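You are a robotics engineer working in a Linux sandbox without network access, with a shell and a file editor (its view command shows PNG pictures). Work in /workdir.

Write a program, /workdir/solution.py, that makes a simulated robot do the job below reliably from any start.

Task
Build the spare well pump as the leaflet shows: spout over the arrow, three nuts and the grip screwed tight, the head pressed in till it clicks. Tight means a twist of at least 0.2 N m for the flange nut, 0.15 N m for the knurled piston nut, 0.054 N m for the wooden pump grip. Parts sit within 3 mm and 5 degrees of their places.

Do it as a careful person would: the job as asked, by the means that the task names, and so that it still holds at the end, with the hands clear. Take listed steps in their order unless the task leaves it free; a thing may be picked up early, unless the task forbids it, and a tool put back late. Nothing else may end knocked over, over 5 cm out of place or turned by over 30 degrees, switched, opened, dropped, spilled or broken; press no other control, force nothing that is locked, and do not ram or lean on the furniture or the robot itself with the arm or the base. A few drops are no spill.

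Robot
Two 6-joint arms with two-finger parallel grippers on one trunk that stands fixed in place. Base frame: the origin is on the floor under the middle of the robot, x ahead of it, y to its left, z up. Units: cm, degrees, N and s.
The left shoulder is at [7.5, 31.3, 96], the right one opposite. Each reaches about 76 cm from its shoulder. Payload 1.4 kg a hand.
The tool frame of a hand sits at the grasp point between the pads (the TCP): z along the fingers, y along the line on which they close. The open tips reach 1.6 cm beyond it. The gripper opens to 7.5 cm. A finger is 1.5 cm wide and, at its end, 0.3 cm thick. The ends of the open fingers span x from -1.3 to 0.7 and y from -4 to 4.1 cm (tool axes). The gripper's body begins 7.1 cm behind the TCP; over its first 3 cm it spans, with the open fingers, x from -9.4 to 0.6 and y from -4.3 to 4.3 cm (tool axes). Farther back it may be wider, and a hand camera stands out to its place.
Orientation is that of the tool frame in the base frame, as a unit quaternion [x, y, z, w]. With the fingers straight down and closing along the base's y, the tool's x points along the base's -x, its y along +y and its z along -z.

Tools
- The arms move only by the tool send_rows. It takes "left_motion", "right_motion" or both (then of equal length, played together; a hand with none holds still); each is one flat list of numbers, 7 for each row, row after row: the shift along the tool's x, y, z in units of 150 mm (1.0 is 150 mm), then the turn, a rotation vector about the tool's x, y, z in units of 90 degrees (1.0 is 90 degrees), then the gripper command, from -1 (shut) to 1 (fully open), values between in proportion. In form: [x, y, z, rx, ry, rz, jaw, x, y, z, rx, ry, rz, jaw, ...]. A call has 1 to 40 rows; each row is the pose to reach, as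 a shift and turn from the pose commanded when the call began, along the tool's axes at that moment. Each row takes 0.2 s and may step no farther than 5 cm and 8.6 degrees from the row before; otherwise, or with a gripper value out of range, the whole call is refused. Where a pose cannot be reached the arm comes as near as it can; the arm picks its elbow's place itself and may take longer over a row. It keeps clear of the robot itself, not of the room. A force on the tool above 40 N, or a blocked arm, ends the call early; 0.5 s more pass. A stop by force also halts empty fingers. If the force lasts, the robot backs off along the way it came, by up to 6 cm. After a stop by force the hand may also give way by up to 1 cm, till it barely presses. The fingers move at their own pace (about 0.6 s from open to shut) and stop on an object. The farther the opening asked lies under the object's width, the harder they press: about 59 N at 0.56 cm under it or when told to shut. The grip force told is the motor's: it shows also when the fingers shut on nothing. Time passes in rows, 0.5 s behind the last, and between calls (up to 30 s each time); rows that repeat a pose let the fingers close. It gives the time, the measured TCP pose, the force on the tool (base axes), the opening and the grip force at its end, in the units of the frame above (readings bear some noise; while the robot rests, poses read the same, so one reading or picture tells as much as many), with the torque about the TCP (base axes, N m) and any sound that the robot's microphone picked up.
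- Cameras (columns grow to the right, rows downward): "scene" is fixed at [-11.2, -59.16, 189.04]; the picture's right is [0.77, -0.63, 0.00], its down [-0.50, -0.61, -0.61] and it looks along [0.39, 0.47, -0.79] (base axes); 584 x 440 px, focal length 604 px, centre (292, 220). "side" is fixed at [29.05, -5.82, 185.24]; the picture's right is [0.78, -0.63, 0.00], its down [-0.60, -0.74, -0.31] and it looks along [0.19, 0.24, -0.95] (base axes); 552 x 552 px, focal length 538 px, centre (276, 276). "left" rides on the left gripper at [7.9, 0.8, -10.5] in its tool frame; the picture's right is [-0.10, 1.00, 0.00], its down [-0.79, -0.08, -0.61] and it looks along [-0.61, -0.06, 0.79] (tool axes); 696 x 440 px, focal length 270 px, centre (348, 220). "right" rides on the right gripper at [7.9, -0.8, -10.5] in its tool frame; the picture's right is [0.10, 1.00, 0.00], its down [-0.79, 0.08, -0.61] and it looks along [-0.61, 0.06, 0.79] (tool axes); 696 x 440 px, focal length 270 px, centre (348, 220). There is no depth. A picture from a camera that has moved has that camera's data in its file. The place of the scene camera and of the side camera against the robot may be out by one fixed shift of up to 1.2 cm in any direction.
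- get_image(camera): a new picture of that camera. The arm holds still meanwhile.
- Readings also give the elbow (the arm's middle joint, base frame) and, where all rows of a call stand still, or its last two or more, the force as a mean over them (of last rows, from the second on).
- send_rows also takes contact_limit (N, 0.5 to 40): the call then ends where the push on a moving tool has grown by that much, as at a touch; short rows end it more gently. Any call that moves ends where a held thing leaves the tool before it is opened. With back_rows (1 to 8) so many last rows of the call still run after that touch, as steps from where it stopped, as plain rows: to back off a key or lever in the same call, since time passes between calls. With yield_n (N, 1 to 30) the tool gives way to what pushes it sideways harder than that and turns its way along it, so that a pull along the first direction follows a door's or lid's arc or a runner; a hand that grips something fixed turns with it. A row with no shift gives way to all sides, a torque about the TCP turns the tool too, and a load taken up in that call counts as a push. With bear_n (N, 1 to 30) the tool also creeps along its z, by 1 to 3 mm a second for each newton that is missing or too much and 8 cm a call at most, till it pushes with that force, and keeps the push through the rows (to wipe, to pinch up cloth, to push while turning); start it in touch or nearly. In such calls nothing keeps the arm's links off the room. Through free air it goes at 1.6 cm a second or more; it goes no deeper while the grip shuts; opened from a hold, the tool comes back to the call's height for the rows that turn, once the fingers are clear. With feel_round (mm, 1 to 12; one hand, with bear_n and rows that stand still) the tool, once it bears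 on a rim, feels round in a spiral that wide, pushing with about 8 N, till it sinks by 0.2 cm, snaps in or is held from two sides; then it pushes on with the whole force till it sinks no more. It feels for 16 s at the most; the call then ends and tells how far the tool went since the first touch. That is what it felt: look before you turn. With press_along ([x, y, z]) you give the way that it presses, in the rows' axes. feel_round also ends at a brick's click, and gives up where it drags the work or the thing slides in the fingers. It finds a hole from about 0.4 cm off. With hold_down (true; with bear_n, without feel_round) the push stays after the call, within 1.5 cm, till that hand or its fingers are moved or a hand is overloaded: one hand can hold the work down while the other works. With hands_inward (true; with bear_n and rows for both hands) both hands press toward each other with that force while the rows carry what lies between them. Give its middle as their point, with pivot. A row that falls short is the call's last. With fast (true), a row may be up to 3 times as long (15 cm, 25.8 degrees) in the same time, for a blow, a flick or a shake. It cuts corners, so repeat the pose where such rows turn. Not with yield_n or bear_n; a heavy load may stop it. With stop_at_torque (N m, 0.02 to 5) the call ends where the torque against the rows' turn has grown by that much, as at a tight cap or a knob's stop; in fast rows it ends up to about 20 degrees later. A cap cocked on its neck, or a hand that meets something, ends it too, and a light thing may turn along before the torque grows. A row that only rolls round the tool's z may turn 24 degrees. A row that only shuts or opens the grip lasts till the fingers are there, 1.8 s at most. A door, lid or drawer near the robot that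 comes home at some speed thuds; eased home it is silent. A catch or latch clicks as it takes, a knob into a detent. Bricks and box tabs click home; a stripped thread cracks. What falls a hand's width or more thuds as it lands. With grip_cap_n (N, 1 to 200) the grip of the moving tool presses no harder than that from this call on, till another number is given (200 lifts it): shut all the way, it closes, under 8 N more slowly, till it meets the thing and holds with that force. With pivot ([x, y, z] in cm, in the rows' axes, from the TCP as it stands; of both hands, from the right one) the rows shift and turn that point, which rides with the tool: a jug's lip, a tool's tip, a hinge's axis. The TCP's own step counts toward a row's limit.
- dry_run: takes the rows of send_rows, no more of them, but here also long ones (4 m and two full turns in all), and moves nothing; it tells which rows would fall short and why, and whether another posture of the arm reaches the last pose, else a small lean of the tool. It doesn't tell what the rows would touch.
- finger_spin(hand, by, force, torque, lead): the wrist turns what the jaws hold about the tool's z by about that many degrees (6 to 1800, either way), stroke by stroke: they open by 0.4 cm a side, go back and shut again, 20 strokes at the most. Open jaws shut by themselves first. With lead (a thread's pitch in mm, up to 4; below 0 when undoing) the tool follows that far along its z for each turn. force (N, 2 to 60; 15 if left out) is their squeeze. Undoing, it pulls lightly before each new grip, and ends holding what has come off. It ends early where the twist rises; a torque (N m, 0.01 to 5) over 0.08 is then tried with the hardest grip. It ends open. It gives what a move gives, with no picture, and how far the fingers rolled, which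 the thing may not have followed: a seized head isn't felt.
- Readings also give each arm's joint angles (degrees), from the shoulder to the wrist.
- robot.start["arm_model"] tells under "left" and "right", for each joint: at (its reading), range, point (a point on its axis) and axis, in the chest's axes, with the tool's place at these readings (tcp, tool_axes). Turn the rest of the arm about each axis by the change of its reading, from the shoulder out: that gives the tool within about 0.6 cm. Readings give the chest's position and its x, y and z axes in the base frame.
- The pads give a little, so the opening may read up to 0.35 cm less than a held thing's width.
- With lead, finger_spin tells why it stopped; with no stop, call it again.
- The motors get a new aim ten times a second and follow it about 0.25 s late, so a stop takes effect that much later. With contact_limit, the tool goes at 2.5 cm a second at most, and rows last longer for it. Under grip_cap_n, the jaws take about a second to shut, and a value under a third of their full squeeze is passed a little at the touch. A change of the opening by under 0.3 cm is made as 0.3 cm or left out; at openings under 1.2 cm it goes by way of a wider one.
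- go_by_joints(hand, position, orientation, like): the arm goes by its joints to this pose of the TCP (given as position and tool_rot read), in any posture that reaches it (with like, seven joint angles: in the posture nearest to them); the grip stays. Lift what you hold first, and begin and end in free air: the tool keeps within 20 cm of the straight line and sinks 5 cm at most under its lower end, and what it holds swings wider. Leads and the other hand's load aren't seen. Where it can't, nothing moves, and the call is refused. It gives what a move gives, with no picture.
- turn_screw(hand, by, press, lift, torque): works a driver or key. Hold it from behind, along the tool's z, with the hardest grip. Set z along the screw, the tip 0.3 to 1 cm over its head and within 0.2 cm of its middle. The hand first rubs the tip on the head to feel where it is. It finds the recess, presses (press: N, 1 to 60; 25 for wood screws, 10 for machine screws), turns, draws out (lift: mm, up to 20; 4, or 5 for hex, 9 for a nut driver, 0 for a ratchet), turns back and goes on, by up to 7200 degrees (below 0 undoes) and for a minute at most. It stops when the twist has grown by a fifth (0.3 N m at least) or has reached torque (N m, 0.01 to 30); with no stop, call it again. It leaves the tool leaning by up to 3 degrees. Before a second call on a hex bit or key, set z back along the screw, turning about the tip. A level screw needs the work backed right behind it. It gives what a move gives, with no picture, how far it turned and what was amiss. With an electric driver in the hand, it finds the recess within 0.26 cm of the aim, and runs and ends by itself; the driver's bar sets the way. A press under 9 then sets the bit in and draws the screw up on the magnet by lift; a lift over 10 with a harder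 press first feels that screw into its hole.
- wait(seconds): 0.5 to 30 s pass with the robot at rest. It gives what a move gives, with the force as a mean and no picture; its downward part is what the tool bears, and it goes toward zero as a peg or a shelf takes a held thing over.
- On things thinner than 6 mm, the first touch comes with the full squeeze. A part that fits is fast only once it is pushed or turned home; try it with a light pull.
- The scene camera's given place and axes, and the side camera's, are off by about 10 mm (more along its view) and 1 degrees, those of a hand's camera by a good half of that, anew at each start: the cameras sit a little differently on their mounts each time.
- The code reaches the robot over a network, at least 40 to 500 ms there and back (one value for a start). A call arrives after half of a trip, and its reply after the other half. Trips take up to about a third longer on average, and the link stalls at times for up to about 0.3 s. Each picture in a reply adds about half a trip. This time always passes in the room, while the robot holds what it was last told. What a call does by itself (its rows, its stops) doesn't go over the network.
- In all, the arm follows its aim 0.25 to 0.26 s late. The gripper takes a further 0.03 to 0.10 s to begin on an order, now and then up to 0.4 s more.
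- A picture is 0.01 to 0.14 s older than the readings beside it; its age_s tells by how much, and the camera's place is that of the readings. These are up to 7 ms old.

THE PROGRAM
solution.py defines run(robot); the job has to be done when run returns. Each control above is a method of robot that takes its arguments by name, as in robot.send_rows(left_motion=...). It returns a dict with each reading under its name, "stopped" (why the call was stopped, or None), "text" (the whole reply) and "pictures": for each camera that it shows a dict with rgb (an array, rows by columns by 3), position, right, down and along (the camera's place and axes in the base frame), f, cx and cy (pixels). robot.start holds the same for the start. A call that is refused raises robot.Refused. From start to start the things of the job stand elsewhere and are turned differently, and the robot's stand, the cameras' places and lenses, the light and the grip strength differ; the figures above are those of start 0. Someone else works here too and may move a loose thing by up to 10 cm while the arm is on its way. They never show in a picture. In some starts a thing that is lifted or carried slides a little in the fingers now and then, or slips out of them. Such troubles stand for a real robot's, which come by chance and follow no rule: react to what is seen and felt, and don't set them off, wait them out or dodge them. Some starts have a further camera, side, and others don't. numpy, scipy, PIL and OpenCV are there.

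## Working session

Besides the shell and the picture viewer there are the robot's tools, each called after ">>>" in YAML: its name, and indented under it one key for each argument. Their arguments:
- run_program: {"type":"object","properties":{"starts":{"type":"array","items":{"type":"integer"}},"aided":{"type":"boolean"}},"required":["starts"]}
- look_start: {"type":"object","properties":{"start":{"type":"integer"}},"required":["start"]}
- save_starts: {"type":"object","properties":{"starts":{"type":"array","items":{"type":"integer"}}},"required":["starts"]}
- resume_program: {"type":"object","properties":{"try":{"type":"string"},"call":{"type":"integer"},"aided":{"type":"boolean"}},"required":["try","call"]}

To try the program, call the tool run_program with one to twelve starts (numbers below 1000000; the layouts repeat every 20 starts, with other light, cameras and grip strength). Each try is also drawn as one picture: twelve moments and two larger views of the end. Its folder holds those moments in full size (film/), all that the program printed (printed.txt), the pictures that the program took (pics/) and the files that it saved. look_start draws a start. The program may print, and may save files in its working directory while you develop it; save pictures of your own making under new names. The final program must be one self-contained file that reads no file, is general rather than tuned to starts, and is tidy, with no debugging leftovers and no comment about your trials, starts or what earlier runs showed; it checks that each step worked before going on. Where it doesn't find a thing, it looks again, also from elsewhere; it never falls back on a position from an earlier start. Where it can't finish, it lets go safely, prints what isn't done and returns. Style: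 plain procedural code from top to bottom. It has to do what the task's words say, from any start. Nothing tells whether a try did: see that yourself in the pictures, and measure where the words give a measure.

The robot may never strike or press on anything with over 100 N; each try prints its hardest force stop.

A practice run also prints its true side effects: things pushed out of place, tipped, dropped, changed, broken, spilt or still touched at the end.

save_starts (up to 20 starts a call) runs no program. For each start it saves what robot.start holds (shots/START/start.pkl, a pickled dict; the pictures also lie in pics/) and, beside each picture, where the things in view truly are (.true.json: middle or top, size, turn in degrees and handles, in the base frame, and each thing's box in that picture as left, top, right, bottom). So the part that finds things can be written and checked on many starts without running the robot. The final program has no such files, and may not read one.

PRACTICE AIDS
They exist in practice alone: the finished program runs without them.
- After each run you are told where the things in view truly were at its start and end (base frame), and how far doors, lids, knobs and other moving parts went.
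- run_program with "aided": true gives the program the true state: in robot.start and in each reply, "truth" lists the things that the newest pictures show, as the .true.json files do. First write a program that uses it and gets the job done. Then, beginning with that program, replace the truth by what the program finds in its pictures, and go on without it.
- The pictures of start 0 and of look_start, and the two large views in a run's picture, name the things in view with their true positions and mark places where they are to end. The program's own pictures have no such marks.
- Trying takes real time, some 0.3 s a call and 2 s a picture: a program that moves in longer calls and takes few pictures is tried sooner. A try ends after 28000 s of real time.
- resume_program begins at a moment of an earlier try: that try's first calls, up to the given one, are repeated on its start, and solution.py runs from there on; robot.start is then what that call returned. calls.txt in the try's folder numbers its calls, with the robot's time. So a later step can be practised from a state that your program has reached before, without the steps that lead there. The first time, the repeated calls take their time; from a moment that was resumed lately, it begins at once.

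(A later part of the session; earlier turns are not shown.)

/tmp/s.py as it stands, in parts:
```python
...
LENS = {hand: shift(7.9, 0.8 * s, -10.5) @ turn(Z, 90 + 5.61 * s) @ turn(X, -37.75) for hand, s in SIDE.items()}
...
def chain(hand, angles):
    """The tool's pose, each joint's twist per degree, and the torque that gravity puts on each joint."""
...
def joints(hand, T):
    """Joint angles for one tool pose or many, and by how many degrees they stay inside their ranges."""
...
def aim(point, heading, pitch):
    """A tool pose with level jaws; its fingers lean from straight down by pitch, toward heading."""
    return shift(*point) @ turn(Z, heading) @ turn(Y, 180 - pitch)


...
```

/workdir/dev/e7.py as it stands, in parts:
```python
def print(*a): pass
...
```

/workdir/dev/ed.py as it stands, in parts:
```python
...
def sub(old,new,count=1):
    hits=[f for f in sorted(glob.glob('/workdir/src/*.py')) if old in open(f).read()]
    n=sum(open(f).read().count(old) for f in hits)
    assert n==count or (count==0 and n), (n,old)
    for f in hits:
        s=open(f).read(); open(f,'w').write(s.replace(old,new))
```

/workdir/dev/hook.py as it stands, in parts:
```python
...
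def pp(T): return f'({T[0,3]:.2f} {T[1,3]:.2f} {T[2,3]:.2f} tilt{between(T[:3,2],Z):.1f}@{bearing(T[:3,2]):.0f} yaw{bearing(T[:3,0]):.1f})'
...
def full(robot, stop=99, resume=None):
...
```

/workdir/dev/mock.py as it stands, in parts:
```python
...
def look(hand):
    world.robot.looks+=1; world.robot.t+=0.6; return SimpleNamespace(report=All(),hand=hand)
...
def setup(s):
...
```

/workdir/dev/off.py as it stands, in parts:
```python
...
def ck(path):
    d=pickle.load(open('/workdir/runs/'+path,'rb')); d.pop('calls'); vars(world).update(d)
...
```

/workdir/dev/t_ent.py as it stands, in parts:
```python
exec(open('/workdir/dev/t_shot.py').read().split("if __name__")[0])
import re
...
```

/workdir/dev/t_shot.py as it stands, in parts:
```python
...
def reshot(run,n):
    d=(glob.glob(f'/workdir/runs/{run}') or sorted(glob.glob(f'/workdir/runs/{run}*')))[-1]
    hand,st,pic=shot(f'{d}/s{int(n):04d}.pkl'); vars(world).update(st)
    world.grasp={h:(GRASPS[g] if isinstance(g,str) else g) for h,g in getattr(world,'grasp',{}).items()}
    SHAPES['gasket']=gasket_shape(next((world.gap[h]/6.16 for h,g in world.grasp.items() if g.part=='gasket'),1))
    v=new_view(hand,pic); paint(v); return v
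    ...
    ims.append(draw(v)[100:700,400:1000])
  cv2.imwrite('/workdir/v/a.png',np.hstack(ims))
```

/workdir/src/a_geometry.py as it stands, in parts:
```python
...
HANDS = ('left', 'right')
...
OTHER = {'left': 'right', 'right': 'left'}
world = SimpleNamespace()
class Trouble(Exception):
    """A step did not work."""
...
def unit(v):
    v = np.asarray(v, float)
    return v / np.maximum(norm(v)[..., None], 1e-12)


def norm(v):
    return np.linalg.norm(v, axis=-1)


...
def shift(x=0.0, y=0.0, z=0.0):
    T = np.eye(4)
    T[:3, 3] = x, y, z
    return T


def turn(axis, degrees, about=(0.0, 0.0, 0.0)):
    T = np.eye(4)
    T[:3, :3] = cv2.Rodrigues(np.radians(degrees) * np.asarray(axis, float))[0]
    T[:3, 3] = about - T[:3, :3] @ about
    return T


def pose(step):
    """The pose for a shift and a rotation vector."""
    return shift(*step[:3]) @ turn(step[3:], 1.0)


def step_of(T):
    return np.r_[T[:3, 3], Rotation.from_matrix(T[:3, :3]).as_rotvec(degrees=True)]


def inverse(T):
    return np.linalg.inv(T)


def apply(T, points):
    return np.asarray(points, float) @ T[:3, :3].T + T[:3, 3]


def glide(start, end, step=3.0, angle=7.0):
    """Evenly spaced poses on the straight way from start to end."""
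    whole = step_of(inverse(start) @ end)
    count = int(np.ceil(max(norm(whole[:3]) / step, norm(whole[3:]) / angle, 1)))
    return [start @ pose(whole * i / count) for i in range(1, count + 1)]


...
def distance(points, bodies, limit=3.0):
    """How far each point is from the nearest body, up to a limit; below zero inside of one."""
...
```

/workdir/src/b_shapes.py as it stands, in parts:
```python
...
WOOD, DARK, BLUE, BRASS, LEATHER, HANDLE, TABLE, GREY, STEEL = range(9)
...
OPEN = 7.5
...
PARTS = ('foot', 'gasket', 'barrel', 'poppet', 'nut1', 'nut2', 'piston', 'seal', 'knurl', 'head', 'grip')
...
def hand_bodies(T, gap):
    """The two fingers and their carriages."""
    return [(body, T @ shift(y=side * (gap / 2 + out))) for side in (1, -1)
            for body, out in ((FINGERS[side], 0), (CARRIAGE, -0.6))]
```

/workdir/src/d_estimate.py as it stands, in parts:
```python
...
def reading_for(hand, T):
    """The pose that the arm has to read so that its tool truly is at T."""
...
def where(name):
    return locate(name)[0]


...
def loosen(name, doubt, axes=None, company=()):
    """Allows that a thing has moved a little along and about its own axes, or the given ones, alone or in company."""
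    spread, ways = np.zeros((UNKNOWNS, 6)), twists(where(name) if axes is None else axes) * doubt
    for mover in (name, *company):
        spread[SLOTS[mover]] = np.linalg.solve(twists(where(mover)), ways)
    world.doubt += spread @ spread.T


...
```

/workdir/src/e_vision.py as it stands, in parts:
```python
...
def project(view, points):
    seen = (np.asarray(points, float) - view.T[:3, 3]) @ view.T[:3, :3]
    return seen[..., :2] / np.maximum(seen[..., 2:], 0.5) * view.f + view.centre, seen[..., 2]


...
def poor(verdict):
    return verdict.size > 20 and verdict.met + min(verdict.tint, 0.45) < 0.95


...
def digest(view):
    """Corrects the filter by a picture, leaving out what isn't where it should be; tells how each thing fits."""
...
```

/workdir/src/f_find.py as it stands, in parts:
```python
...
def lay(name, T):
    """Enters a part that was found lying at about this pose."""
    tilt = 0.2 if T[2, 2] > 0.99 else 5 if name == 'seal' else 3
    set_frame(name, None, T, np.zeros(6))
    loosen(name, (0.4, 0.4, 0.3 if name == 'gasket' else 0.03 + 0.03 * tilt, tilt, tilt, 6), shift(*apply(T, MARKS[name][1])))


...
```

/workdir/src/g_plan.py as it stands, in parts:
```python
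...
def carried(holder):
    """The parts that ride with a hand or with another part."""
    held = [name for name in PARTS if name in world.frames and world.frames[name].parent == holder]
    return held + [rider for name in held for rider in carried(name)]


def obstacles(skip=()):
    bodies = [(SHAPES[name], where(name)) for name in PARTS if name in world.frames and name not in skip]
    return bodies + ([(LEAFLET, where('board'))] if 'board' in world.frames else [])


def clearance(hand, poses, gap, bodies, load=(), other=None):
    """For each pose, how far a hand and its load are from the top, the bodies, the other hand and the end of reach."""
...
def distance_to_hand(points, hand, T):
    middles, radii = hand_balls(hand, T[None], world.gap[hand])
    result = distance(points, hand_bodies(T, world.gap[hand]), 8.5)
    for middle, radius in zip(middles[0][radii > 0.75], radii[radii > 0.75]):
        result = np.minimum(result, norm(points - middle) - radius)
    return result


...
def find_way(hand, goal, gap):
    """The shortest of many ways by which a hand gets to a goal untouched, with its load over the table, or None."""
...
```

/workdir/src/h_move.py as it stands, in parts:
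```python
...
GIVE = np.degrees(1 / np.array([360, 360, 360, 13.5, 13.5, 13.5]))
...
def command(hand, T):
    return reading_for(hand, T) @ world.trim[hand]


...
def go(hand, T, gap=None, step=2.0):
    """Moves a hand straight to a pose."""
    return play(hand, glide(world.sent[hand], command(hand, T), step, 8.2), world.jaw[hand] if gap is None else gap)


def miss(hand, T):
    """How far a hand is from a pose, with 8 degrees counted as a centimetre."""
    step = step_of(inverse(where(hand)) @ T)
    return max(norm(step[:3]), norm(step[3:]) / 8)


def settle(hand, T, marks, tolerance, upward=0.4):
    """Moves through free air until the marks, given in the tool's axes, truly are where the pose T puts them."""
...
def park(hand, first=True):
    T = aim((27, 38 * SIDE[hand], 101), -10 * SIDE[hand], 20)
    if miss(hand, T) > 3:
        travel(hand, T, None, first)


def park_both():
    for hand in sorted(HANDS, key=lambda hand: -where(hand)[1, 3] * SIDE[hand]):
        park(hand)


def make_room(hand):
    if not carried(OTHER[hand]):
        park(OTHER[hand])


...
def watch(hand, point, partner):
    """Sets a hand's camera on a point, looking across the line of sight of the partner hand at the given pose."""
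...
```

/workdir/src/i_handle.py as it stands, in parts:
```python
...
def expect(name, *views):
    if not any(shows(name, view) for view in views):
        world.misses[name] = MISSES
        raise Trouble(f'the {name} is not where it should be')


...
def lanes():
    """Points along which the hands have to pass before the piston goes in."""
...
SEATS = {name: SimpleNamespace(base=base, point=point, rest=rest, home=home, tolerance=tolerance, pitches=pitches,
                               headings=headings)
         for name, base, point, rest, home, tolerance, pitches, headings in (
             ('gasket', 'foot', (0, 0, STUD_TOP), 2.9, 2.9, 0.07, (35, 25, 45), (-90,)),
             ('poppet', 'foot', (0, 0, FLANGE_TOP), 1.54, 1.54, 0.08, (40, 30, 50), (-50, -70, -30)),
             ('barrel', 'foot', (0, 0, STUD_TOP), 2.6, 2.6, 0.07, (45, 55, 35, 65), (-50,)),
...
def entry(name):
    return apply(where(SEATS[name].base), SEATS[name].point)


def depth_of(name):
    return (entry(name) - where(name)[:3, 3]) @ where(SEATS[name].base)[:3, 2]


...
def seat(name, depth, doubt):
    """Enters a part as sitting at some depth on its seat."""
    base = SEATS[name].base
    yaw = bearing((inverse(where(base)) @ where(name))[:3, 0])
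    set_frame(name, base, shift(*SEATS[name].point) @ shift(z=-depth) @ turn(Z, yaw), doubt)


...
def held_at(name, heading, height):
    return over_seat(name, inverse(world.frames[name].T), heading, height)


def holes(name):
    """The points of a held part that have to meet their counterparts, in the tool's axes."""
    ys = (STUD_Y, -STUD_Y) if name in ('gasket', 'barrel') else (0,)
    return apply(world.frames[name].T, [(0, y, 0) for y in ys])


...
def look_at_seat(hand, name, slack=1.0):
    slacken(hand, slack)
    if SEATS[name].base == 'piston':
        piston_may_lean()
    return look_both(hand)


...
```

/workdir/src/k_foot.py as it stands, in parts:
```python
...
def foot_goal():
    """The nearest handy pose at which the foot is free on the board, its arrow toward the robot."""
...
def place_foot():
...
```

```bash
cd /workdir; grep -H -i -E "left the tool|slipped|thud" runs/*/log.txt | sed -e 's/  */ /g' -e 's/ lag.* g\([0-9.]*\/[0-9.]*\)/ g\1/' | cut -c1-260 | head -40; ls runs | wc -l; cat runs/051_start1/printed.txt | tail -5; ls runs/051_start1 | grep -v -E "^(o|s)[0-9]" 
```

```text
runs/018_start1/log.txt:#22 t42 l n3 (38.01 30.96 75.15 h89.6 p35.0 r0.0) g5.56/2.2 stopped in row 1 (left hand): the held thing left the tool; the commanded pose is now the measured one ['stopped in row 1 (left hand): the held thing left the tool; the command
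runs/023_start1/log.txt:#207 t242 l n14 (53.10 9.46 79.60 h-19.8 p47.4 r0.5) g2.41/0.7 {'stop_at_torque': 0.25} stopped in row 3 (left hand): the held thing left the tool; the commanded pose is now the measured one ['stopped in row 3 (left hand): the held thin
runs/023_start1/log.txt:#210 t245 l n14 (53.27 9.58 79.80 h-16.4 p48.1 r0.6) g2.31/10.1 {'stop_at_torque': 0.25} stopped in row 3 (left hand): the held thing left the tool; the commanded pose is now the measured one ['stopped in row 3 (left hand): the held thi
runs/023_start1/log.txt:#213 t253 l n14 (55.57 8.73 81.14 h-105.3 p51.9 r3.9) g2.37/0.4 {'stop_at_torque': 0.25} stopped in row 14 (left hand): the held thing left the tool; the commanded pose is now the measured one ['stopped in row 14 (left hand): the held t
runs/023_start1/log.txt:#233 t312 l n14 (54.49 10.89 79.99 h-73.6 p46.7 r1.4) g2.37/2.2 {'stop_at_torque': 0.25} stopped in row 10 (left hand): the held thing left the tool; the commanded pose is now the measured one ['stopped in row 10 (left hand): the held t
runs/023_start1/log.txt:#250 t367 l n14 (54.25 9.63 80.06 h-105.1 p49.5 r-0.8) g2.29/0.0 {'stop_at_torque': 0.25} stopped in row 14 (left hand): the held thing left the tool; the commanded pose is now the measured one ['stopped in row 14 (left hand): the held 
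runs/023_start1/log.txt:#256 t378 l n14 (54.82 9.29 80.16 h-104.5 p50.4 r-0.1) g2.31/0.0 {'stop_at_torque': 0.25} stopped in row 14 (left hand): the held thing left the tool; the commanded pose is now the measured one ['stops so far: 1, the hardest at 40 N', '
runs/023_start1/log.txt:#266 t406 l n14 (56.11 8.94 81.45 h-104.2 p50.5 r4.3) g2.29/0.2 {'stop_at_torque': 0.25} stopped in row 14 (left hand): the held thing left the tool; the commanded pose is now the measured one ['stops so far: 2, the hardest at 50 N', 's
runs/032_start1/log.txt:#296 t399 r n9 (40.88 -8.02 100.40 h66.2 p50.1 r0.0) g0.0/31.4 stopped in row 5 (right hand): the held thing left the tool; the commanded pose is now the measured one ['heard: thud']
runs/048_start1/log.txt:#27 t50 l n3 (38.36 30.83 75.26 h90.2 p35.1 r0.0) g5.24/5.1 stopped in row 3 (left hand): the held thing left the tool; the commanded pose is now the measured one 
runs/048_start15/log.txt:#119 t169 l n3 (51.98 46.05 75.33 h89.7 p24.7 r0.5) g5.4/4.8 stopped in row 3 (left hand): the held thing left the tool; the commanded pose is now the measured one 
runs/049_start1/log.txt:#28 t48 l n3 (38.21 30.74 75.21 h90.0 p35.0 r-0.1) g5.24/5.0 stopped in row 1 (left hand): the held thing left the tool; the commanded pose is now the measured one 
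runs/049_start13/log.txt:!!!! Trouble('the nut2 has slipped out of the left hand') ['place_foot', 'move_aside', 'pick', 'go', 'play', '<genexpr>', 'send', 'send']
runs/049_start15/log.txt:#136 t179 l n3 (52.06 45.89 75.16 h89.5 p24.5 r0.6) g5.11/5.2 stopped in row 3 (left hand): the held thing left the tool; the commanded pose is now the measured one 
runs/049_start15/log.txt:#569 t790 r n14 (52.15 -1.03 80.47 h24.9 p66.3 r0.4) g0.0/41.6 stopped in row 10 (right hand): the held thing left the tool; the commanded pose is now the measured one 
runs/052_start0/log.txt:#378 t583 r n11 (27.47 -38.64 101.09 h8.2 p20.5 r-0.5) g7.49/0.1 ['heard: thud']
runs/052_start6/log.txt:#304 t528 l n3 (40.80 36.25 75.26 h89.2 p25.1 r-0.4) g5.38/4.6 stopped in row 3 (left hand): the held thing left the tool; the commanded pose is now the measured one 
80
While trying to tighten the knurled nut: the knurl is not where it should be.
While trying to tighten the knurled nut: the seal is not where it should be.
While trying to screw the grip on: the piston is not where it should be.
The pump is built.
t 2808 calls 1905 real 4562
calls.txt
ck_s0.pkl
ck_s1.pkl
ck_s10.pkl
ck_s11.pkl
ck_s12.pkl
ck_s2.pkl
ck_s3.pkl
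ck_s4.pkl
ck_s5.pkl
ck_s6.pkl
ck_s7.pkl
ck_s8.pkl
ck_s9.pkl
ck_survey1.pkl
ck_survey10.pkl
ck_survey11.pkl
ck_survey2.pkl
ck_survey3.pkl
ck_survey4.pkl
ck_survey5.pkl
ck_survey6.pkl
ck_survey7.pkl
ck_survey8.pkl
ck_survey9.pkl
film
film.png
log.txt
pics
printed.txt
solution.py
```

```bash
cd /workdir; rm -rf v/src_old_4; cp -r src v/src_old_4; cd dev; cat ed.py; cat > /tmp/e1.py <<'E'
from ed import sub
# ---- feed-forward
sub('''def command(hand, T):
    return reading_for(hand, T) @ world.trim[hand]
''','''def command(hand, T, point=0 * Z, force=0 * Z):
    """The pose to send so that a hand's soft joints bear its load at T, and put a force on a point."""
    reading, lift = reading_for(hand, T) @ world.trim[hand], sum(WEIGHTS.get(name, 0) for name in carried(hand)) * Z
    q = joints(hand, reading)[0]
    ideal, axes, _ = chain(hand, q)
    torques = np.degrees(axes.T @ np.r_[force + lift, np.cross(point, force) + np.cross(T[:3, 3], lift)]) / 100
    return chain(hand, q + torques * (GIVE + world.errors[hand][12:18]))[0] @ inverse(ideal) @ reading
''')
sub('''    """Commands a hand so far beyond each (pose, point, force) that its soft joints put that force on the point."""
    poses = [world.sent[hand]]
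    for T, point, force in stations:
        reading = command(hand, T)
        q = joints(hand, reading)[0]
        ideal, axes, _ = chain(hand, q)
        torques = np.degrees(axes.T @ np.r_[force, np.cross(point, force)]) / 100
        beyond = chain(hand, q + torques * (GIVE + world.errors[hand][12:18]))[0] @ inverse(ideal) @ reading
        poses += glide(poses[-1], beyond, 1.0, 3.0)
''','''    """Takes a hand through stations of (pose, point, force on that point)."""
    poses = [world.sent[hand]]
    for station in stations:
        poses += glide(poses[-1], command(hand, *station), 1.0, 3.0)
''')
sub('''# A thing counts as lost''','''WEIGHTS = {'barrel': 4.0, 'piston': 2.1, 'knurl': 0.7, 'head': 0.7, 'poppet': 0.6}
# A thing counts as lost''')
sub('''            world.sent[hand], world.trim[hand] = world.read[hand], np.eye(4)
''','''            world.trim[hand] = np.eye(4)
            world.sent[hand] = command(hand, where(hand))
''')
sub('''        go(hand, T)
        misses = apply(T, marks) - apply(where(hand), marks)
        if norm(misses * (1, 1, upward)).max() < tolerance:
            break
''','''        if not go(hand, T) or norm((apply(T, marks) - apply(where(hand), marks)) * (1, 1, upward)).max() < tolerance:
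            break
''')
sub('''def travel(hand, goal, gap=None, first=True):
    """Takes a hand through free air to a pose; if need be, the other hand gets out of the way."""
    for attempt in range(3):
        way = find_way(hand, goal, world.gap[hand] if gap is None else max(gap, world.gap[hand]))
        if not carried(hand):
            world.trim[hand] = np.eye(4)
        if way is not None and all(go(hand, T, gap, 4.0) for T in way):
            return
        if attempt == 0 and first and not carried(OTHER[hand]):
            park(OTHER[hand], False)
        elif way is None:
            break
    raise Trouble(f'the {hand} hand finds no free way')
''','''def gets_to(hand, goal, gap):
    """Takes a hand through free air to a pose, and tells whether it got there."""
    way = find_way(hand, goal, world.gap[hand] if gap is None else max(gap, world.gap[hand]))
    world.trim[hand] = np.eye(4)
    if way is None or not all(go(hand, T, gap, 4.0) for T in way):
        return False
    lag = step_of(inverse(world.read[hand]) @ world.sent[hand])
    if not carried(hand) and (norm(lag[:3]) > 0.4 or norm(lag[3:]) > 1.2):
        # Rows count from the pose last commanded, which a stop leaves in doubt; a free arm shows it.
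        world.sent[hand] = world.read[hand]
        go(hand, goal)
    return True


def travel(hand, goal, gap=None, first=True):
    """Takes a hand to a pose; if need be, the other hand gets out of the way."""
    for attempt in range(3):
        if gets_to(hand, goal, gap):
            return
        if attempt == 0 and first and not carried(OTHER[hand]):
            park(OTHER[hand], False)
    raise Trouble(f'the {hand} hand finds no free way')
''')
sub('''def watch(hand, point, partner):
    """Sets a hand's camera on a point, looking across the line of sight of the partner hand at the given pose."""
    poses = [aim(point, heading, pitch) @ shift(-1.5, 0, -far)
             for heading in range(-120, 121, 10) for pitch in (35, 50, 65, 80) for far in (7, 11, 15, 20)]
    free = clearance(hand, poses, OPEN, obstacles(), other=partner)
    bodies = hand_bodies(partner, world.gap[OTHER[hand]]) + obstacles(carried(OTHER[hand]))
    sight = unit((point - apply(partner, LENS[OTHER[hand]][:3, 3])) * (1, 1, 0))
    best = (-9, None)
    for T, room in zip(poses, free):
''','''def watch(hand, point, across=None):
    """Sets a hand's camera on a point, looking across a direction, or else across the other hand's line of sight."""
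    poses = [aim(point, heading, pitch) @ shift(-1.5, 0, -far)
             for heading in range(-120, 121, 10) for pitch in (35, 50, 65, 80) for far in (7, 11, 15, 20)]
    partner, choices = where(OTHER[hand]), []
    bodies = hand_bodies(partner, world.gap[OTHER[hand]]) + obstacles(carried(OTHER[hand]) + ['piston'])
    sight = unit((point - apply(partner, LENS[OTHER[hand]][:3, 3])) * (1, 1, 0)) if across is None else across
    for T, room in zip(poses, clearance(hand, poses, OPEN, obstacles(), other=partner)):
''')
sub('''            best = max(best, (score, T), key=lambda entry: entry[0])
    if best[1] is None:
        raise Trouble(f'the {hand} hand finds no place to watch from')
    if miss(hand, best[1]) > 2:
        travel(hand, best[1], OPEN)
''','''            choices.append((score, T))
    choices.sort(key=lambda entry: -entry[0])
    if not any(miss(hand, T) < 2 or gets_to(hand, T, OPEN) for _, T in choices[:30:6]):
        raise Trouble(f'the {hand} hand finds no place to watch from')
''')
# ---- forearms
sub('''        if other is not None:
            free = np.minimum(free, distance_to_hand(points, OTHER[hand], other))
''','''        if other is not None:
            apart = distance_to_hand(points, OTHER[hand], other) - np.tile(ELBOW_ROOM * (radii == FOREARM), len(poses))
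            free = np.minimum(free, apart)
''')
sub('''    result = distance(points, hand_bodies(T, world.gap[hand]), 8.5)
    for middle, radius in zip(middles[0][radii > 0.75], radii[radii > 0.75]):
        result = np.minimum(result, norm(points - middle) - radius)
''','''    result = distance(points, hand_bodies(T, world.gap[hand]), 12.0)
    for middle, radius in zip(middles[0][radii > 0.75], radii[radii > 0.75]):
        result = np.minimum(result, norm(points - middle) - radius - ELBOW_ROOM * (radius == FOREARM))
''')
sub('np.full(5, 4.5)]','np.full(5, FOREARM)]')
sub('''(8.5, 0.8, -11.2, 1.6)])
''','''(8.5, 0.8, -11.2, 1.6)])
# The radius of a forearm, and the further room that the robot keeps between it and the other arm.
FOREARM, ELBOW_ROOM = 4.5, 3.0
''')
# ---- the rod
sub('''    return SimpleNamespace(size=lengths.sum(), met=np.average(met, weights=lengths), tint=tint)
''','''    return SimpleNamespace(size=lengths.sum(), met=np.average(met, weights=lengths), tint=tint,
                           vague=lengths[edge.colour == GREY].sum() > max(lengths.sum() - 25, 0))
''')
sub('''    """How many pixels of a thing's edges should show, the share of them that is met, and of the right colour."""
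''','''    """How many pixels of a thing's edges should show, the share of them that is met, and of the right colour.

    Where nothing but the shiny rod shows, the verdict is vague, since the rod's edges fade against a grey wall.
    """
''')
sub('''    if grasp and grasp.part in report and report[grasp.part].met < 0.8:''','''    if grasp and grasp.part in report and report[grasp.part].met < 0.8 and not report[grasp.part].vague:''')
sub('''    verdicts = [verdict for name, verdict in report.items() if name not in HANDS]''','''    verdicts = [verdict for name, verdict in report.items() if name not in HANDS and not verdict.vague]''')
sub('''        if name in PARTS and verdict.size > 40:''','''        if name in PARTS and verdict.size > 40 and not verdict.vague:''')
sub('''    return name in view.report and view.report[name].size > 20 and not poor(view.report[name])
''','''    verdict = view.report.get(name)
    return verdict and (verdict.vague or verdict.size > 20 and not poor(verdict))
''')
sub('''    verdicts = [report[name] for report in reports if name in report]
''','''    verdicts = [report[name] for report in reports if name in report and not report[name].vague]
''')
sub('''    make_room(hand)
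    travel(hand, where(grasp.part) @ hold @ shift(z=-4), grasp.opening)
    if world.frames[grasp.part].parent is None:
        loosen(grasp.part, (0.15, 0.15, 0, 0, 0, 1), shift(*apply(where(grasp.part), grasp.point)))
    expect(grasp.part, look(hand))
''','''    make_room(hand)
    if world.frames[grasp.part].parent is None:
        loosen(grasp.part, (0.15, 0.15, 0, 0, 0, 1), shift(*apply(where(grasp.part), grasp.point)))
        if key == 'piston':
            inspect_disc(hand, where('piston') @ hold)
    travel(hand, where(grasp.part) @ hold @ shift(z=-4), grasp.opening)
    expect(grasp.part, look(hand))
''')
sub('''def reach(hand, key, hold):''','''def inspect_disc(hand, T):
    """Looks at the disc of the standing piston, which is out of sight from the pose T at the top of its rod."""
    watch(hand, apply(where('piston'), Z), T[:3, 1])
    expect('piston', look(hand))


def reach(hand, key, hold):''')
sub('''    lay(name, T @ turn(Z, yaw))
    expect(name, look(hand))
''','''    lay(name, T @ turn(Z, yaw))
    if name == 'piston':
        inspect_disc(hand, where(hand))
    else:
        expect(name, look(hand))
''')
sub('''    view = look(hand)
    settle(hand, where(grasp.part) @ hold, [grasp.pads], 0.13, 1.0)
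    return view
''','''    look(hand)
    settle(hand, where(grasp.part) @ hold, [grasp.pads], 0.13, 1.0)
''')
# ---- lining up
sub('''    for _ in range(5):
        settle(hand, held_at(name, heading, 0.35), holes(name), 0.8 * SEATS[name].tolerance)
        look_at_seat(hand, name, 0)
        misses = apply(held_at(name, heading, 0.35), holes(name)) - apply(where(hand), holes(name))
        if norm(misses * (1, 1, 0.3)).max() < SEATS[name].tolerance:
            break
''','''    for _ in range(5):
        if norm(misses_at(hand, name, heading)[:, :2]).max() > 0.5:
            go(hand, shift(z=max(depth_of(name) + 1.5, 0)) @ where(hand), step=0.5)
            settle(hand, held_at(name, heading, 1.5), holes(name), 0.2)
        settle(hand, held_at(name, heading, 0.35), holes(name), 0.8 * SEATS[name].tolerance)
        look_at_seat(hand, name, 0)
        if norm(misses_at(hand, name, heading) * (1, 1, 0.3)).max() < SEATS[name].tolerance:
            break
''')
sub('''def line_up(hand, name, heading):''','''def misses_at(hand, name, heading):
    """How far the holes of a held part are from where they should be just over its seat."""
    return apply(held_at(name, heading, 0.35), holes(name)) - apply(where(hand), holes(name))


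def line_up(hand, name, heading):''')
sub('''        return (apply(where(hand), holes(name))[:, 2] < entry(name)[2] - depth + 0.4).all()
''','''        misses = misses_at(hand, name, heading)
        return misses[:, 2].min() > depth - 0.05 and norm(misses[:, :2]).max() < 0.5
''')
E
python /tmp/e1.py; cd ..; grep -n "watch(" src/*.py
```

```text
import glob
def sub(old,new,count=1):
    hits=[f for f in sorted(glob.glob('/workdir/src/*.py')) if old in open(f).read()]
    n=sum(open(f).read().count(old) for f in hits)
    assert n==count or (count==0 and n), (n,old)
    for f in hits:
        s=open(f).read(); open(f,'w').write(s.replace(old,new))
src/h_move.py:146:def watch(hand, point, partner):
src/i_handle.py:409:    watch(OTHER[hand], entry(name), where(hand))
src/i_handle.py:471:        watch(OTHER[hand], entry(name), where(hand))
src/l_steps.py:13:        watch('left', entry(name), where('right'))
src/l_steps.py:99:    watch('left', apply(where('piston'), (0, 0, 3)), where('right'))
src/l_steps.py:123:    watch(OTHER[hand], entry('piston'), where(hand))
src/l_steps.py:137:        watch(OTHER[hand], entry('piston'), where(hand))Traceback (most recent call last):
  File "/tmp/e1.py", line 1, in <module>
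    from ed import sub
ModuleNotFoundError: No module named 'ed'
```

```bash
cd /workdir/dev; sed -i "s/obstacles(carried(OTHER\[hand\]) + \['piston'\])/obstacles(carried(OTHER[hand]))/" /tmp/e1.py; cat >> /tmp/e1.py <<'E'
sub("watch(OTHER[hand], entry(name), where(hand))","watch(OTHER[hand], entry(name))",2)
sub("watch('left', entry(name), where('right'))","watch('left', entry(name))")
sub("watch('left', apply(where('piston'), (0, 0, 3)), where('right'))","watch('left', apply(where('piston'), (0, 0, 3)))")
sub("watch(OTHER[hand], entry('piston'), where(hand))","watch(OTHER[hand], entry('piston'))",2)
E
PYTHONPATH=. python /tmp/e1.py; cat mock.py; cat mall.sh
```

```text
exec(open('/workdir/dev/off.py').read())
from lay import layout
import traceback
class Refused(Exception): pass
class Fake:
    Refused=Refused
    def __init__(s,st):
        s.start=st; s.T={h:read_pose(st,h) for h in HANDS}; s.gap=dict.fromkeys(HANDS,7.5); s.t=0; s.calls=0; s.looks=0; s.low=9
    def send_rows(s,**k):
        s.calls+=1; r=dict(stopped=None,text='')
        for h in HANDS:
            m=k.get(h+'_motion')
            if m:
                m=np.array(m).reshape(-1,7)
                if len(m)>40: raise Refused('too many rows')
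                prev=np.eye(4); f=3 if k.get('fast') else 1
                for row in m:
                    P=pose(row[:6]*(15,15,15,90,90,90)); d=step_of(inverse(prev)@P); prev=P
                    if norm(d[:3])>5*f or norm(d[3:])>8.6*f or abs(row[6])>1: raise Refused(f'step {d}')
                    room=joints(h,s.T[h]@P)[1]
                    if room<-1: print('   out of reach',h,hp(s.T[h]@P),room); r['text']+='out of reach'; break
                    last=P
                s.T[h]=s.T[h]@last if room>=-1 else s.T[h]; g=(m[-1,6]+1)/2*7.5; n=len(m)
                w=world.grasp[h].width if h in world.grasp else getattr(s,'expect_w',{}).get(h,0)
                s.gap[h]=max(g,w-0.15) if not (h in world.grasp and world.grasp[h].part=='gasket') else g
        s.t+=0.2*n+0.7
        for h in HANDS:
            r[h+'_position']=s.T[h][:3,3]; r[h+'_tool_rot']=Rotation.from_matrix(s.T[h][:3,:3]).as_quat(); r[h+'_finger_gap']=s.gap[h]
            r[h+'_grip_force']=6; r[h+'_force']=[0,0,0]; r[h+'_wrist_torque']=[0,0,0.35 if s.gap[h]<0.05 else 0]
        return r
ARM_GUESS[:]=0; GIVE[:]=0
good=SimpleNamespace(size=100,met=1,tint=1)
class All(dict):
    def __contains__(s,k): return True
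    def __getitem__(s,k): return good
def look(hand):
    world.robot.looks+=1; world.robot.t+=0.6; return SimpleNamespace(report=All(),hand=hand)
picture=look
def find_foot(hand,guess,stud): lay('foot',guess); world.robot.looks+=1
def find_on_seat(name,views): seat(name,SEATS[name].rest,np.ones(6)*0.1)
_shut=shut_on
def shut_on(hand,grasp,squeeze):
    world.robot.expect_w={hand:grasp.width}; _shut(hand,grasp,squeeze); world.robot.expect_w={}
_three=three_strokes
def three_strokes(jobs):
    _three(jobs)
    for j in jobs.values():
        if j.key!='neck': seat(j.key,min(depth_of(j.key)+(j.first-j.last)*3*0.85/360*0.15,SEATS[j.key].home),np.ones(6)*0.1)
def twist_grip(hand,holder,_f=twist_grip): _f(hand,holder); return 1
def push(hand,st,_f=push):
    world.clicked|=norm(st[0][2])>24; return _f(hand,st)
_sq=square_grip
def square_grip(h,j):
    _sq(h,j); MOVED.append('sq%.0f'%((bearing(where('foot')[:3,0])-bearing(where('grip')[:3,0])+90)%180-90))
def wrap_log(name,fmt):
    f=globals()[name]
    def g(*a,**k):
        if V: print('     ',name,fmt(*a))
        return f(*a,**k)
    globals()[name]=g
V='-v' in sys.argv
wrap_log('reach',lambda h,k,hold:f'{h} {k} {hp(where(GRASPS[k].part)@hold)}')
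wrap_log('drag',lambda k,w,h,hold:f'{k} {w} {h} foot {where("foot")[:2,3]} {bearing(where("foot")[:3,0]):.0f}')
wrap_log('begin_strokes',lambda h,j:f'{h} {j.key} {j.first} {j.last} p{between(j.hold[:3,2],-Z):.0f}')
_sd=set_down
def set_down(h,*a):
    n=world.grasp[h].part; _sd(h,*a); MOVED.append(n[:4]+'(%.0f,%.0f)'%tuple(where(n)[:2,3]))
    if V: print('      set_down',MOVED[-1])
_dr=drag
def drag(*a): _dr(*a); MOVED.append('D'+a[2][0])
MOVED=[]
wrap_log('park',lambda h,*a:h)
def setup(s):
    st=pickle.load(open(f'/workdir/shots/{s}/start.pkl','rb')); begin(Fake(st)); L=layout(s); TP=truth_poses(L)
    set_frame('board',None,TP['board'][0],np.zeros(6)); world.frames['board'].T[2,3]=BOARD_TOP
    for n in PARTS:
        T,tilt=TP[n]
        if tilt>50:
            t=[t for t in L if TN[t['name']]==n][0]; T=shift(*t['centre'])@turn(Z,t['yaw'])@turn(Y,tilt)@shift(*-np.array(MID[n]))
            if n=='piston' and inside_board(T[:3,3])>inside_board(apply(T,(0,0,16))) and '-f' in sys.argv: T=turn(Z,180,t['centre'])@T
        elif tilt>5:
            c=apply(T,MID[n]); loc=apply(inverse(TP['board'][0]),c); out=TP['board'][0][:3,:3]@(np.array([np.sign(loc[0]),0,0]) if 16-abs(loc[0])<42-abs(loc[1]) else np.array([0,np.sign(loc[1]),0]))
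            T=turn(np.cross(Z,out),tilt,c)@T
        lay(n,T)
    world.racks={n:where(n) for n in ('gasket','grip')}; world.surveys=1
if __name__=='__main__':
  last=int(os.environ.get('N',99))
  for s in [int(a) for a in sys.argv[1:] if a.isdigit()] or range(20):
    MOVED.clear(); setup(s); t0=time.time(); out=[]
    try:
        step=STEPS[0]; park_both()
        for step in STEPS[:last]:
            t=world.robot.t
            if V: print('  ',step.label)
            step.action(); out.append(round(world.robot.t-t))
        park_both(); print(s,'ok',*MOVED,f"foot {where('foot')[:2,3]} {bearing(where('foot')[:3,0]):.0f} t{world.robot.t:.0f} calls {world.robot.calls} looks {world.robot.looks} cpu {time.time()-t0:.0f}",flush=True)
    except (Trouble,Refused) as e:
        print(s,'FAIL',*MOVED,step.label,e,[f.name for f in traceback.extract_tb(e.__traceback__)[1:]],f"foot {where('foot')[:2,3]} {bearing(where('foot')[:3,0]):.0f}",flush=True)
#!/bin/bash
cd /workdir/dev; export OMP_NUM_THREADS=1
(timeout 570 python mock.py 0 1 2 3 4 5 6 7 8 9 $@ > /tmp/m0.txt 2>&1 & timeout 570 python mock.py 10 11 12 13 14 15 16 17 18 19 $@ > /tmp/m1.txt 2>&1; wait); cat /tmp/m0.txt /tmp/m1.txt
```

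```bash
cd /workdir/dev; sed -i 's/good=SimpleNamespace(size=100,met=1,tint=1)/good=SimpleNamespace(size=100,met=1,tint=1,vague=False)/; s/    def __getitem__(s,k): return good/    def __getitem__(s,k): return good\n    def get(s,k): return good/' mock.py; python - <<'E'
exec(open('/workdir/dev/off.py').read())
ck('052_start0/ck_s2.pkl'); world.grasp={}
for h in HANDS:
    world.trim[h]=np.eye(4); print(step_of(inverse(world.read[h])@command(h,where(h))), world.errors[h])
E
./mall.sh
```

```text
[-0.01  0.    0.   -0.   -0.01  0.  ] [ 0.06  0.25 -0.41 -2.71 -1.46  1.17  0.06  0.03  0.04  0.13  0.07 -0.41  0.    0.01  0.05  0.39  0.64 -0.   -0.26  0.69  0.51]
[-0.01 -0.   -0.    0.   -0.01 -0.  ] [-0.42 -0.19 -0.4  -1.75  0.29 -1.99 -0.08 -0.08  0.01  0.16 -0.16  0.3   0.    0.07  0.03  0.33  0.44 -0.   -0.33  0.34  0.42]
0 ok pist(58,51) pist(58,51) knur(58,31) nut2(48,29) nut1(48,21) Dl Dl Dl sq-0 foot [51.88  4.07] -171 t1025 calls 420 looks 233 cpu 36
1 ok sq-0 foot [52.82  1.99] -180 t858 calls 323 looks 196 cpu 25
2 ok pist(54,-16) popp(47,26) seal(54,36) nut2(44,22) nut1(64,-8) Dl Dl sq-0 foot [52.28  4.05] 170 t1005 calls 401 looks 230 cpu 36
3 ok popp(52,19) nut1(57,-18) nut2(44,-14) Dl nut2(52,-16) Dr sq-0 foot [49.76  0.78] -177 t975 calls 391 looks 221 cpu 33
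4 ok pist(57,-21) seal(47,-18) nut1(52,16) nut2(44,16) Dr pist(64,-21) Dl sq-0 foot [51.37 -0.99] 176 t987 calls 403 looks 227 cpu 33
5 ok pist(52,-18) nut1(50,26) nut2(40,4) popp(42,22) Dl Dl sq2 foot [50.18  3.95] -173 t971 calls 390 looks 223 cpu 33
6 ok pist(58,-15) nut1(46,-13) nut2(38,-5) Dl Dl Dl Dl Dl Dl sq-0 foot [51.44  3.95] 176 t1021 calls 416 looks 229 cpu 33
7 ok pist(64,-14) popp(40,29) nut2(47,34) nut1(40,22) Dl Dl sq-0 foot [49.47  5.97] -176 t972 calls 388 looks 224 cpu 32
8 ok pist(68,-10) popp(53,-10) nut2(45,30) nut1(48,36) Dl Dl nut2(43,28) sq-0 foot [49.87  5.52] 175 t994 calls 404 looks 229 cpu 36
9 ok pist(48,-21) sq-0 foot [51.42  2.29] 179 t867 calls 334 looks 198 cpu 28
10 ok pist(63,-12) nut2(41,30) nut1(38,2) knur(48,-10) Dl Dl sq-0 foot [49.59  5.98] -177 t971 calls 390 looks 224 cpu 32
11 ok nut1(38,7) nut2(41,24) popp(48,29) Dl Dl sq-0 foot [50.47  4.  ] 176 t947 calls 381 looks 217 cpu 31
12 ok nut1(34,2) Dl Dr sq-0 foot [50.6  -4.01] -177 t909 calls 354 looks 205 cpu 27
13 ok nut1(46,-17) nut2(39,-12) Dl Dl Dl sq-0 foot [50.44  4.  ] 176 t935 calls 372 looks 213 cpu 30
14 ok pist(60,-18) popp(37,-8) nut2(44,26) Dl Dl Dl sq-0 foot [50.53  3.97] -176 t969 calls 387 looks 221 cpu 30
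15 ok nut1(50,22) nut2(60,34) Dl Dl Dl sq3 foot [53.76  5.05] -172 t975 calls 376 looks 219 cpu 29
16 ok pist(64,-18) seal(40,24) nut2(44,-11) nut1(47,29) Dl Dl Dl Dl Dl Dl sq-0 foot [50.42  3.97] -175 t1066 calls 426 looks 237 cpu 33
17 ok nut1(44,-16) nut2(50,-21) Dl Dl Dl sq-0 foot [51.11  3.98] 179 t935 calls 377 looks 213 cpu 31
18 ok nut2(40,2) nut1(40,-6) Dl Dr sq0 foot [51.36 -2.05] -175 t925 calls 363 looks 211 cpu 29
19 ok nut2(41,25) nut1(38,3) seal(51,-12) Dl seal(38,-5) Dl pist(63,-25) sq1 foot [50.22  3.95] -174 t1021 calls 409 looks 229 cpu 33
```

```bash
cd /workdir/dev; N=8 python mock.py 0 -v 2>&1 | head -60; python - <<'E'
exec(open('/workdir/dev/mock.py').read().split("if __name__")[0])
setup(0)
for n in ('board',)+PARTS: print(n,pp(where(n)))
print(foot_goal())
E
```

```text
      park left
      park right
   bring the foot within reach
      reach left piston (48.19 -5.47 88.39 h-88.0 p70.0 r0.0)
      park right
      park right
      set_down pist(58,51)
      reach left piston (58.09 51.30 88.44 h-25.0 p70.0 r0.0)
      park right
      park right
      set_down pist(58,51)
      reach left knurl (45.52 12.49 75.94 h-92.0 p50.0 r0.0)
      park right
      park right
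      set_down knur(58,31)
      reach left nut2 (52.77 11.53 75.06 h-20.0 p50.0 r0.0)
      park right
      park right
      set_down nut2(48,29)
      reach left nut1 (53.47 16.91 75.06 h-38.0 p50.0 r0.0)
      park right
      park right
      set_down nut1(48,21)
      drag stud1 [-10.08  -6.51   0.  ] left foot [66.8 14.2] -180
      reach left stud1 (66.44 20.74 78.90 h10.0 p50.0 r0.0)
      park right
      drag stud2 [-10.76  -5.32   0.  ] left foot [60.6   8.95] -144
      reach left stud2 (64.07 3.79 78.83 h-24.0 p60.0 r0.0)
      park right
      drag stud1 [-2.99 -0.89  0.  ] left foot [53.85  4.89] 179
      reach left stud1 (53.95 11.76 78.96 h-81.2 p40.0 r0.0)
      park right
   lay the gasket on
      reach left gasket (50.80 42.83 75.25 h90.0 p25.0 r0.0)
      park right
   put the poppet in
      reach left poppet (52.17 25.51 76.96 h-78.0 p40.0 r0.0)
      park right
   set the barrel on
      reach left barrel (66.93 43.21 83.90 h10.0 p55.0 r0.0)
      park right
   put the first flange nut on
      reach left nut1 (48.07 29.33 75.06 h-70.0 p50.0 r0.0)
      park right
   put the second flange nut on
      reach right nut2 (47.83 20.73 75.06 h45.0 p50.0 r0.0)
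      park left
   tighten the flange nuts
      begin_strokes left nut1 -5 -85 p60
      begin_strokes right nut2 65 10 p65
   put the piston in
      reach left piston (58.09 51.30 88.44 h-25.0 p70.0 r0.0)
      park right
      park left
      park right
0 ok pist(58,51) pist(58,51) knur(58,31) nut2(48,29) nut1(48,21) Dl Dl Dl foot [51.91  4.07] -171 t551 calls 247 looks 135 cpu 25
board (60.80 14.20 73.20 tilt0.0@0 yaw0.0)
foot (66.80 14.20 73.20 tilt0.0@0 yaw-180.0)
gasket (50.80 43.20 73.95 tilt0.0@0 yaw-180.0)
barrel (66.85 43.20 73.18 tilt0.0@0 yaw-180.0)
poppet (52.30 24.90 73.18 tilt0.0@0 yaw162.0)
nut1 (54.00 16.50 73.20 tilt0.0@0 yaw-118.0)
nut2 (53.40 11.30 73.20 tilt0.0@0 yaw-170.0)
piston (48.20 -5.70 73.15 tilt0.0@0 yaw132.0)
seal (72.10 -25.20 73.20 tilt0.0@0 yaw97.0)
knurl (45.50 11.90 73.20 tilt0.0@0 yaw-172.0)
head (64.90 -19.80 73.22 tilt0.0@0 yaw-180.0)
grip (51.90 -17.80 73.16 tilt0.0@0 yaw-180.0)
[[-1.  -0.   0.  51. ]
 [ 0.  -1.   0.   4. ]
 [ 0.   0.   1.  73.2]
 [ 0.   0.   0.   1. ]]
```

```bash
cd /workdir/dev; python - <<'E'
exec(open('/workdir/dev/mock.py').read().split("if __name__")[0])
setup(0); park_both()
_ma=move_aside
def move_aside(name,test,keep=()):
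    print('move',name,[f.name for f in traceback.extract_stack()][1:]); _ma(name,test,keep); print('  ->',pp(where(name)),test(), norm((lanes() - where(name)[:3,3])[:, :2]).min())
place_foot()
E
```

```text
move piston ['place_foot', 'move_aside']
  -> (58.30 51.20 73.20 tilt0.0@0 yaw-95.0) False 9.633209009177914
move piston ['place_foot', 'move_aside']
  -> (58.30 51.20 73.20 tilt0.0@0 yaw-25.0) True 9.633209009177914
move knurl ['place_foot', 'move_aside']
  -> (58.30 31.20 73.20 tilt0.0@0 yaw-80.0) True 3.43744895108566
move nut2 ['place_foot', 'move_aside']
  -> (48.30 28.70 73.20 tilt0.0@0 yaw150.0) True 2.602153137547545
move nut1 ['place_foot', 'move_aside']
  -> (48.30 21.20 73.20 tilt0.0@0 yaw-35.0) True 2.636776849147417
```

```bash
cd /workdir/dev; PYTHONPATH=. python - <<'E'
from ed import sub
sub("norm((lanes() - points[0])[:, :2]).min() > 8","norm((lanes() - where(name)[:3, 3])[:, :2]).min() > 7.5")
E
cd ..; grep -n -A14 "reach .* knurl" runs/051_start15/log.txt | sed -e 's/  */ /g' -e 's/ lag.* g/ g/' -e 's/dT\[[^]]*\]//' | cut -c1-200 | head -60; grep -n "knurl" runs/052_start2/log.txt | head -5;  grep -A8 "reach .* knurl" runs/051_start1/log.txt runs/051_start9/log.txt runs/052_start0/log.txt| grep -E "reach|look" | cut -c1-60 | head -20
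```

```text
706:>> reach left knurl (43.90 31.33 74.13 h3.0 p0.0 r-0.0)
707-#550 t789 l n9 (44.02 31.07 78.01 h2.7 p0.5 r-0.4) g4.25/0.1 
708-#551 look l  boar:912/100 foot:884/89 barr:284/99 nut1:270/92 knur:263/100 left:283/100 |
709->> expect knurl 263/1.00/0.98
710-#552 t791 l n2 (43.89 31.09 75.60 h2.5 p0.4 r-0.3) g4.25/0.0 
711-#553 look l  boar:781/98 foot:748/91 barr:200/99 nut1:252/97 knur:301/100 left:283/100 |
712-#554 t792 l n1 (43.94 31.11 74.13 h2.5 p0.4 r-0.3) g4.25/0.1 
713-#555 t794 l n3 (43.98 31.18 74.05 h2.3 p0.5 r-0.5) g2.18/35.4 {'grip_cap_n': 40} 
714-#556 t795 l n2 (43.99 31.02 77.35 h2.1 p0.5 r-0.5) g2.18/35.7 
715-#557 look l  boar:910/98 foot:853/89 barr:287/99 nut1:273/95 knur:267/100 left:233/99 | knurl d[ 0.15 0.06 -0.15] off[-10.79 25.23 -19.45] tilt92.0
716->> expect knurl 267/1.00/0.77
717->> park right
718-#558 t799 r n13 (27.02 -38.02 100.91 h9.9 p20.0 r-0.3) g6.07/0.0 
719-#559 t802 l n12 (48.22 8.30 99.75 h-27.9 p90.8 r0.1) g2.18/35.7 
720-#560 t804 l n3 (51.92 6.57 99.68 h-44.8 p91.2 r-1.2) g2.18/35.4 
--
785:>> reach left knurl (52.45 6.08 97.39 h-51.3 p54.6 r3.6)
786-#609 t869 l n10 (50.11 8.51 99.78 h-51.2 p54.6 r3.5) g4.25/0.0 
787-#610 look l  boar:321/100 grip:115/98 barr:471/84 pist:163/91 left:283/97 knur:241/40/t1! |
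788->> expect knurl 241/0.40/0.01
789-!!!! Trouble('the knurl is not where it should be') ['thread_on', 'bring_in', 'reach', 'expect']
790->> free_hands 
791->> park right
792->> park left
793-#611 t872 l n10 (26.85 38.11 100.74 h-10.1 p20.1 r-0.1) g4.25/0.0 
794-#612 t875 l n8 (29.93 10.07 105.99 h-0.4 p18.3 r-0.5) g0.0/41.0 
795-#614 t878 l n5 (33.90 15.01 99.98 h34.8 p10.1 r-0.0) g7.51/0.1 
796-#616 t880 l n5 (37.94 27.99 99.97 h-0.1 p14.8 r-0.2) g0.0/46.4 
797-#618 t884 l n8 (35.98 22.14 101.08 h-64.8 p18.0 r-0.1) g7.51/0.1 
798->> park left
799-#620 t886 l n7 (27.17 37.98 100.90 h-10.1 p20.1 r-0.0) g7.51/0.1 
--
821:>> reach left knurl (52.47 6.05 97.39 h-52.0 p54.6 r3.8)
822-#630 t910 l n10 (50.24 8.56 99.74 h-51.7 p54.4 r3.7) g4.22/0.0 
823-#631 look l  boar:324/100 grip:95/96 barr:458/80 pist:162/97 left:283/96 knur:238/34/t2! |
824->> expect knurl 238/0.34/0.02
825-!!!! Trouble('the knurl is not where it should be') ['thread_on', 'bring_in', 'reach', 'expect']
826->> free_hands 
827->> park right
828->> park left
829-#632 t914 l n10 (27.00 37.76 100.80 h-9.8 p20.3 r-0.4) g4.22/0.1 
830-#633 t916 l n3 (36.03 43.76 98.70 h-24.8 p20.0 r-0.2) g7.51/0.0 
831-#635 t918 l n5 (43.83 30.00 97.83 h-35.2 p25.0 r-0.2) g0.0/31.5 
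832-#637 t920 l n5 (30.07 20.04 97.90 h-10.2 p0.2 r-0.2) g7.51/0.0 
833-#639 t923 l n4 (37.90 8.22 101.98 h-15.2 p24.8 r-0.3) g0.0/45.8 
834->> park left
835-#641 t925 l n8 (26.85 38.33 101.03 h-9.9 p20.3 r0.2) g0.0/45.6 
--
857:>> reach left knurl (52.41 6.09 97.39 h-52.2 p54.6 r3.8)
858-#651 t946 l n10 (50.30 8.58 99.80 h-52.0 p54.6 r3.6) g4.18/0.1 
859-#652 look l  boar:326/100 grip:88/91 barr:481/83 pist:164/97 left:283/97 knur:242/34/t2! |
860->> expect knurl 242/0.34/0.02
861-!!!! Trouble('the knurl is not where it should be') ['thread_on', 'bring_in', 'reach', 'expect']
862->> free_hands 
863->> park right
864->> park left
865-#653 t950 l n10 (26.99 37.98 100.73 h-9.8 p20.3 r-0.3) g4.18/0.0 
866-#654 t953 l n8 (29.89 10.10 105.86 h-0.2 p17.9 r-0.5) g0.0/46.2 
867-#656 t955 l n5 (34.03 15.27 99.95 h34.8 p10.0 r-0.1) g7.47/0.1 
868-#658 t958 l n5 (38.10 28.18 99.84 h0.1 p14.8 r-0.0) g0.0/46.1 
26:>> search ['piston', 'poppet', 'knurl', 'seal', 'nut1', 'nut2']
31:>> lay knurl (36.84 -14.20 73.20 tilt90.0@0 yaw0.0)
41:    knurl (36.85 -14.39 73.24 tilt89.0@7 yaw44.1) None 
102:    knurl (36.85 -14.32 73.24 tilt89.7@7 yaw60.3) None 
144:    knurl (36.86 -14.29 73.25 tilt89.6@7 yaw79.2) None 
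runs/051_start1/log.txt:>> reach left knurl (41.96 -10.81 75
runs/051_start1/log.txt-#1408 look l dT[ 0.08  0.1   0.11 -0
runs/051_start1/log.txt-#1410 look l dT[-0.02  0.05  0.07 -0
runs/051_start9/log.txt:>> reach left knurl (28.82 -15.26 74
runs/051_start9/log.txt-#435 look l dT[ 0.4  -0.13 -0.01  0.
runs/051_start9/log.txt-#437 look l dT[ 0.03 -0.09  0.05  0.
runs/052_start0/log.txt:>> reach left knurl (45.65 11.99 75.
runs/052_start0/log.txt-#93 look l dT[-0.16  0.07  0.02 -0.0
```

```bash
cd /workdir; cat > dev/t_kn.py <<'E'
exec(open('/workdir/dev/t_shot.py').read().split("if __name__")[0])
ims=[]
for run,n in [a.split(':') for a in sys.argv[1:]]:
    v=reshot(run,n); r=digest(v)
    c=project(v,apply(where('knurl'),(0,0,1.3)))[0]; d=norm(v.T[:3,3]-where('knurl')[:3,3]); h=int(2.6*v.f/d*1.15)
    im=cv2.getRectSubPix((v.rgb[:,:,::-1]**0.8*255).astype(np.uint8),(2*h,2*h),tuple(map(float,c)))
    im=cv2.resize(im,(380,380),interpolation=cv2.INTER_CUBIC)[::-1,::-1].copy(); cv2.putText(im,f'{run} {n}',(3,18),0,0.6,(0,0,255),2); ims.append(im)
while len(ims)%4: ims.append(0*ims[0])
cv2.imwrite('/workdir/v/a.png',np.vstack([np.hstack(ims[i:i+4]) for i in range(0,len(ims),4)]))
E
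python dev/t_kn.py 051_start15:551 051_start15:553 051_start15:557 051_start15:562 051_start15:563 051_start1:1410 051_start9:437 052_start0:95; sed -n 720,784p runs/051_start15/log.txt | sed -e 's/  */ /g' -e 's/ lag.* g/ g/' -e 's/dT\[[^]]*\]//' | cut -c1-200 | grep -E "look|>>|!!" | head -30
```

```text
>> watch right
#562 look r  boar:386/97 barr:277/100 pist:150/91 knur:83/95 righ:251/100 | knurl d[-0.11 0.13 -0.07] off[-0.22 0.3 1.67] tilt1.2
#563 look l  pist:265/80 knur:275/84 left:230/94 | knurl d[-0.02 -0.03 0.01] off[-0.25 0.27 1.68] tilt1.0
>> expect knurl 83/0.95/0.61 275/0.84/0.69
>> enter left knurl
#571 look r  boar:378/97 barr:278/99 pist:131/86 knur:82/77 righ:251/100 | knurl d[0.02 0.02 0.06] off[0.02 0. 0.32] tilt0.2
#572 look l  pist:350/88 knur:240/83 left:230/100 | knurl d[ 0.02 0.05 -0.1 ] off[ 0.3 -0.22 0.22] tilt0.6
#574 look r  boar:370/96 barr:282/100 pist:125/88 knur:82/98 righ:251/100 | knurl d[ 0.08 0.02 -0.12] off[-0.19 0.21 0.18] tilt0.2
#575 look l  knur:262/84 left:230/100 pist:332/37/t88! | knurl d[ 0. -0. -0.] off[-0.19 0.21 0.18] tilt0.2
#579 look r  boar:376/98 barr:279/100 pist:131/90 knur:82/88 righ:251/100 | knurl d[0.02 0.02 0.03] off[-0.01 -0.01 0.33] tilt0.1
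#580 look l  pist:333/72 knur:254/83 left:230/100 | knurl d[-0.01 -0.01 0. ] off[-0.02 -0.02 0.33] tilt0.2
#582 look r  boar:346/97 barr:286/100 pist:112/89 knur:82/93 righ:251/100 | knurl d[0. 0.03 0.11] off[ 0.06 0.01 -0.44] tilt1.4
#583 look l  pist:336/81 knur:205/97 left:238/99 | knurl d[ 0.16 -0.23 0.03] off[ 0.23 -0.23 -0.42] tilt1.5
#585 look r  boar:319/98 barr:324/99 pist:93/87 knur:107/80 righ:251/100 | knurl d[-0.25 0.26 0.19] off[ 0.3 0.18 -1.37] tilt8.1
#586 look l  barr:345/100 pist:203/77 knur:213/98 left:223/100 | knurl d[ 0.16 -0.17 0.18] off[ 0.14 -0.05 -1.19] tilt5.8
!!!! Trouble('the knurl does not slide down the rod') ['thread_on']
>> free_hands 
>> park left
>> park right
>> park left
>> park right
>> search []
>> search []
>>>> put the knurled nut on
```

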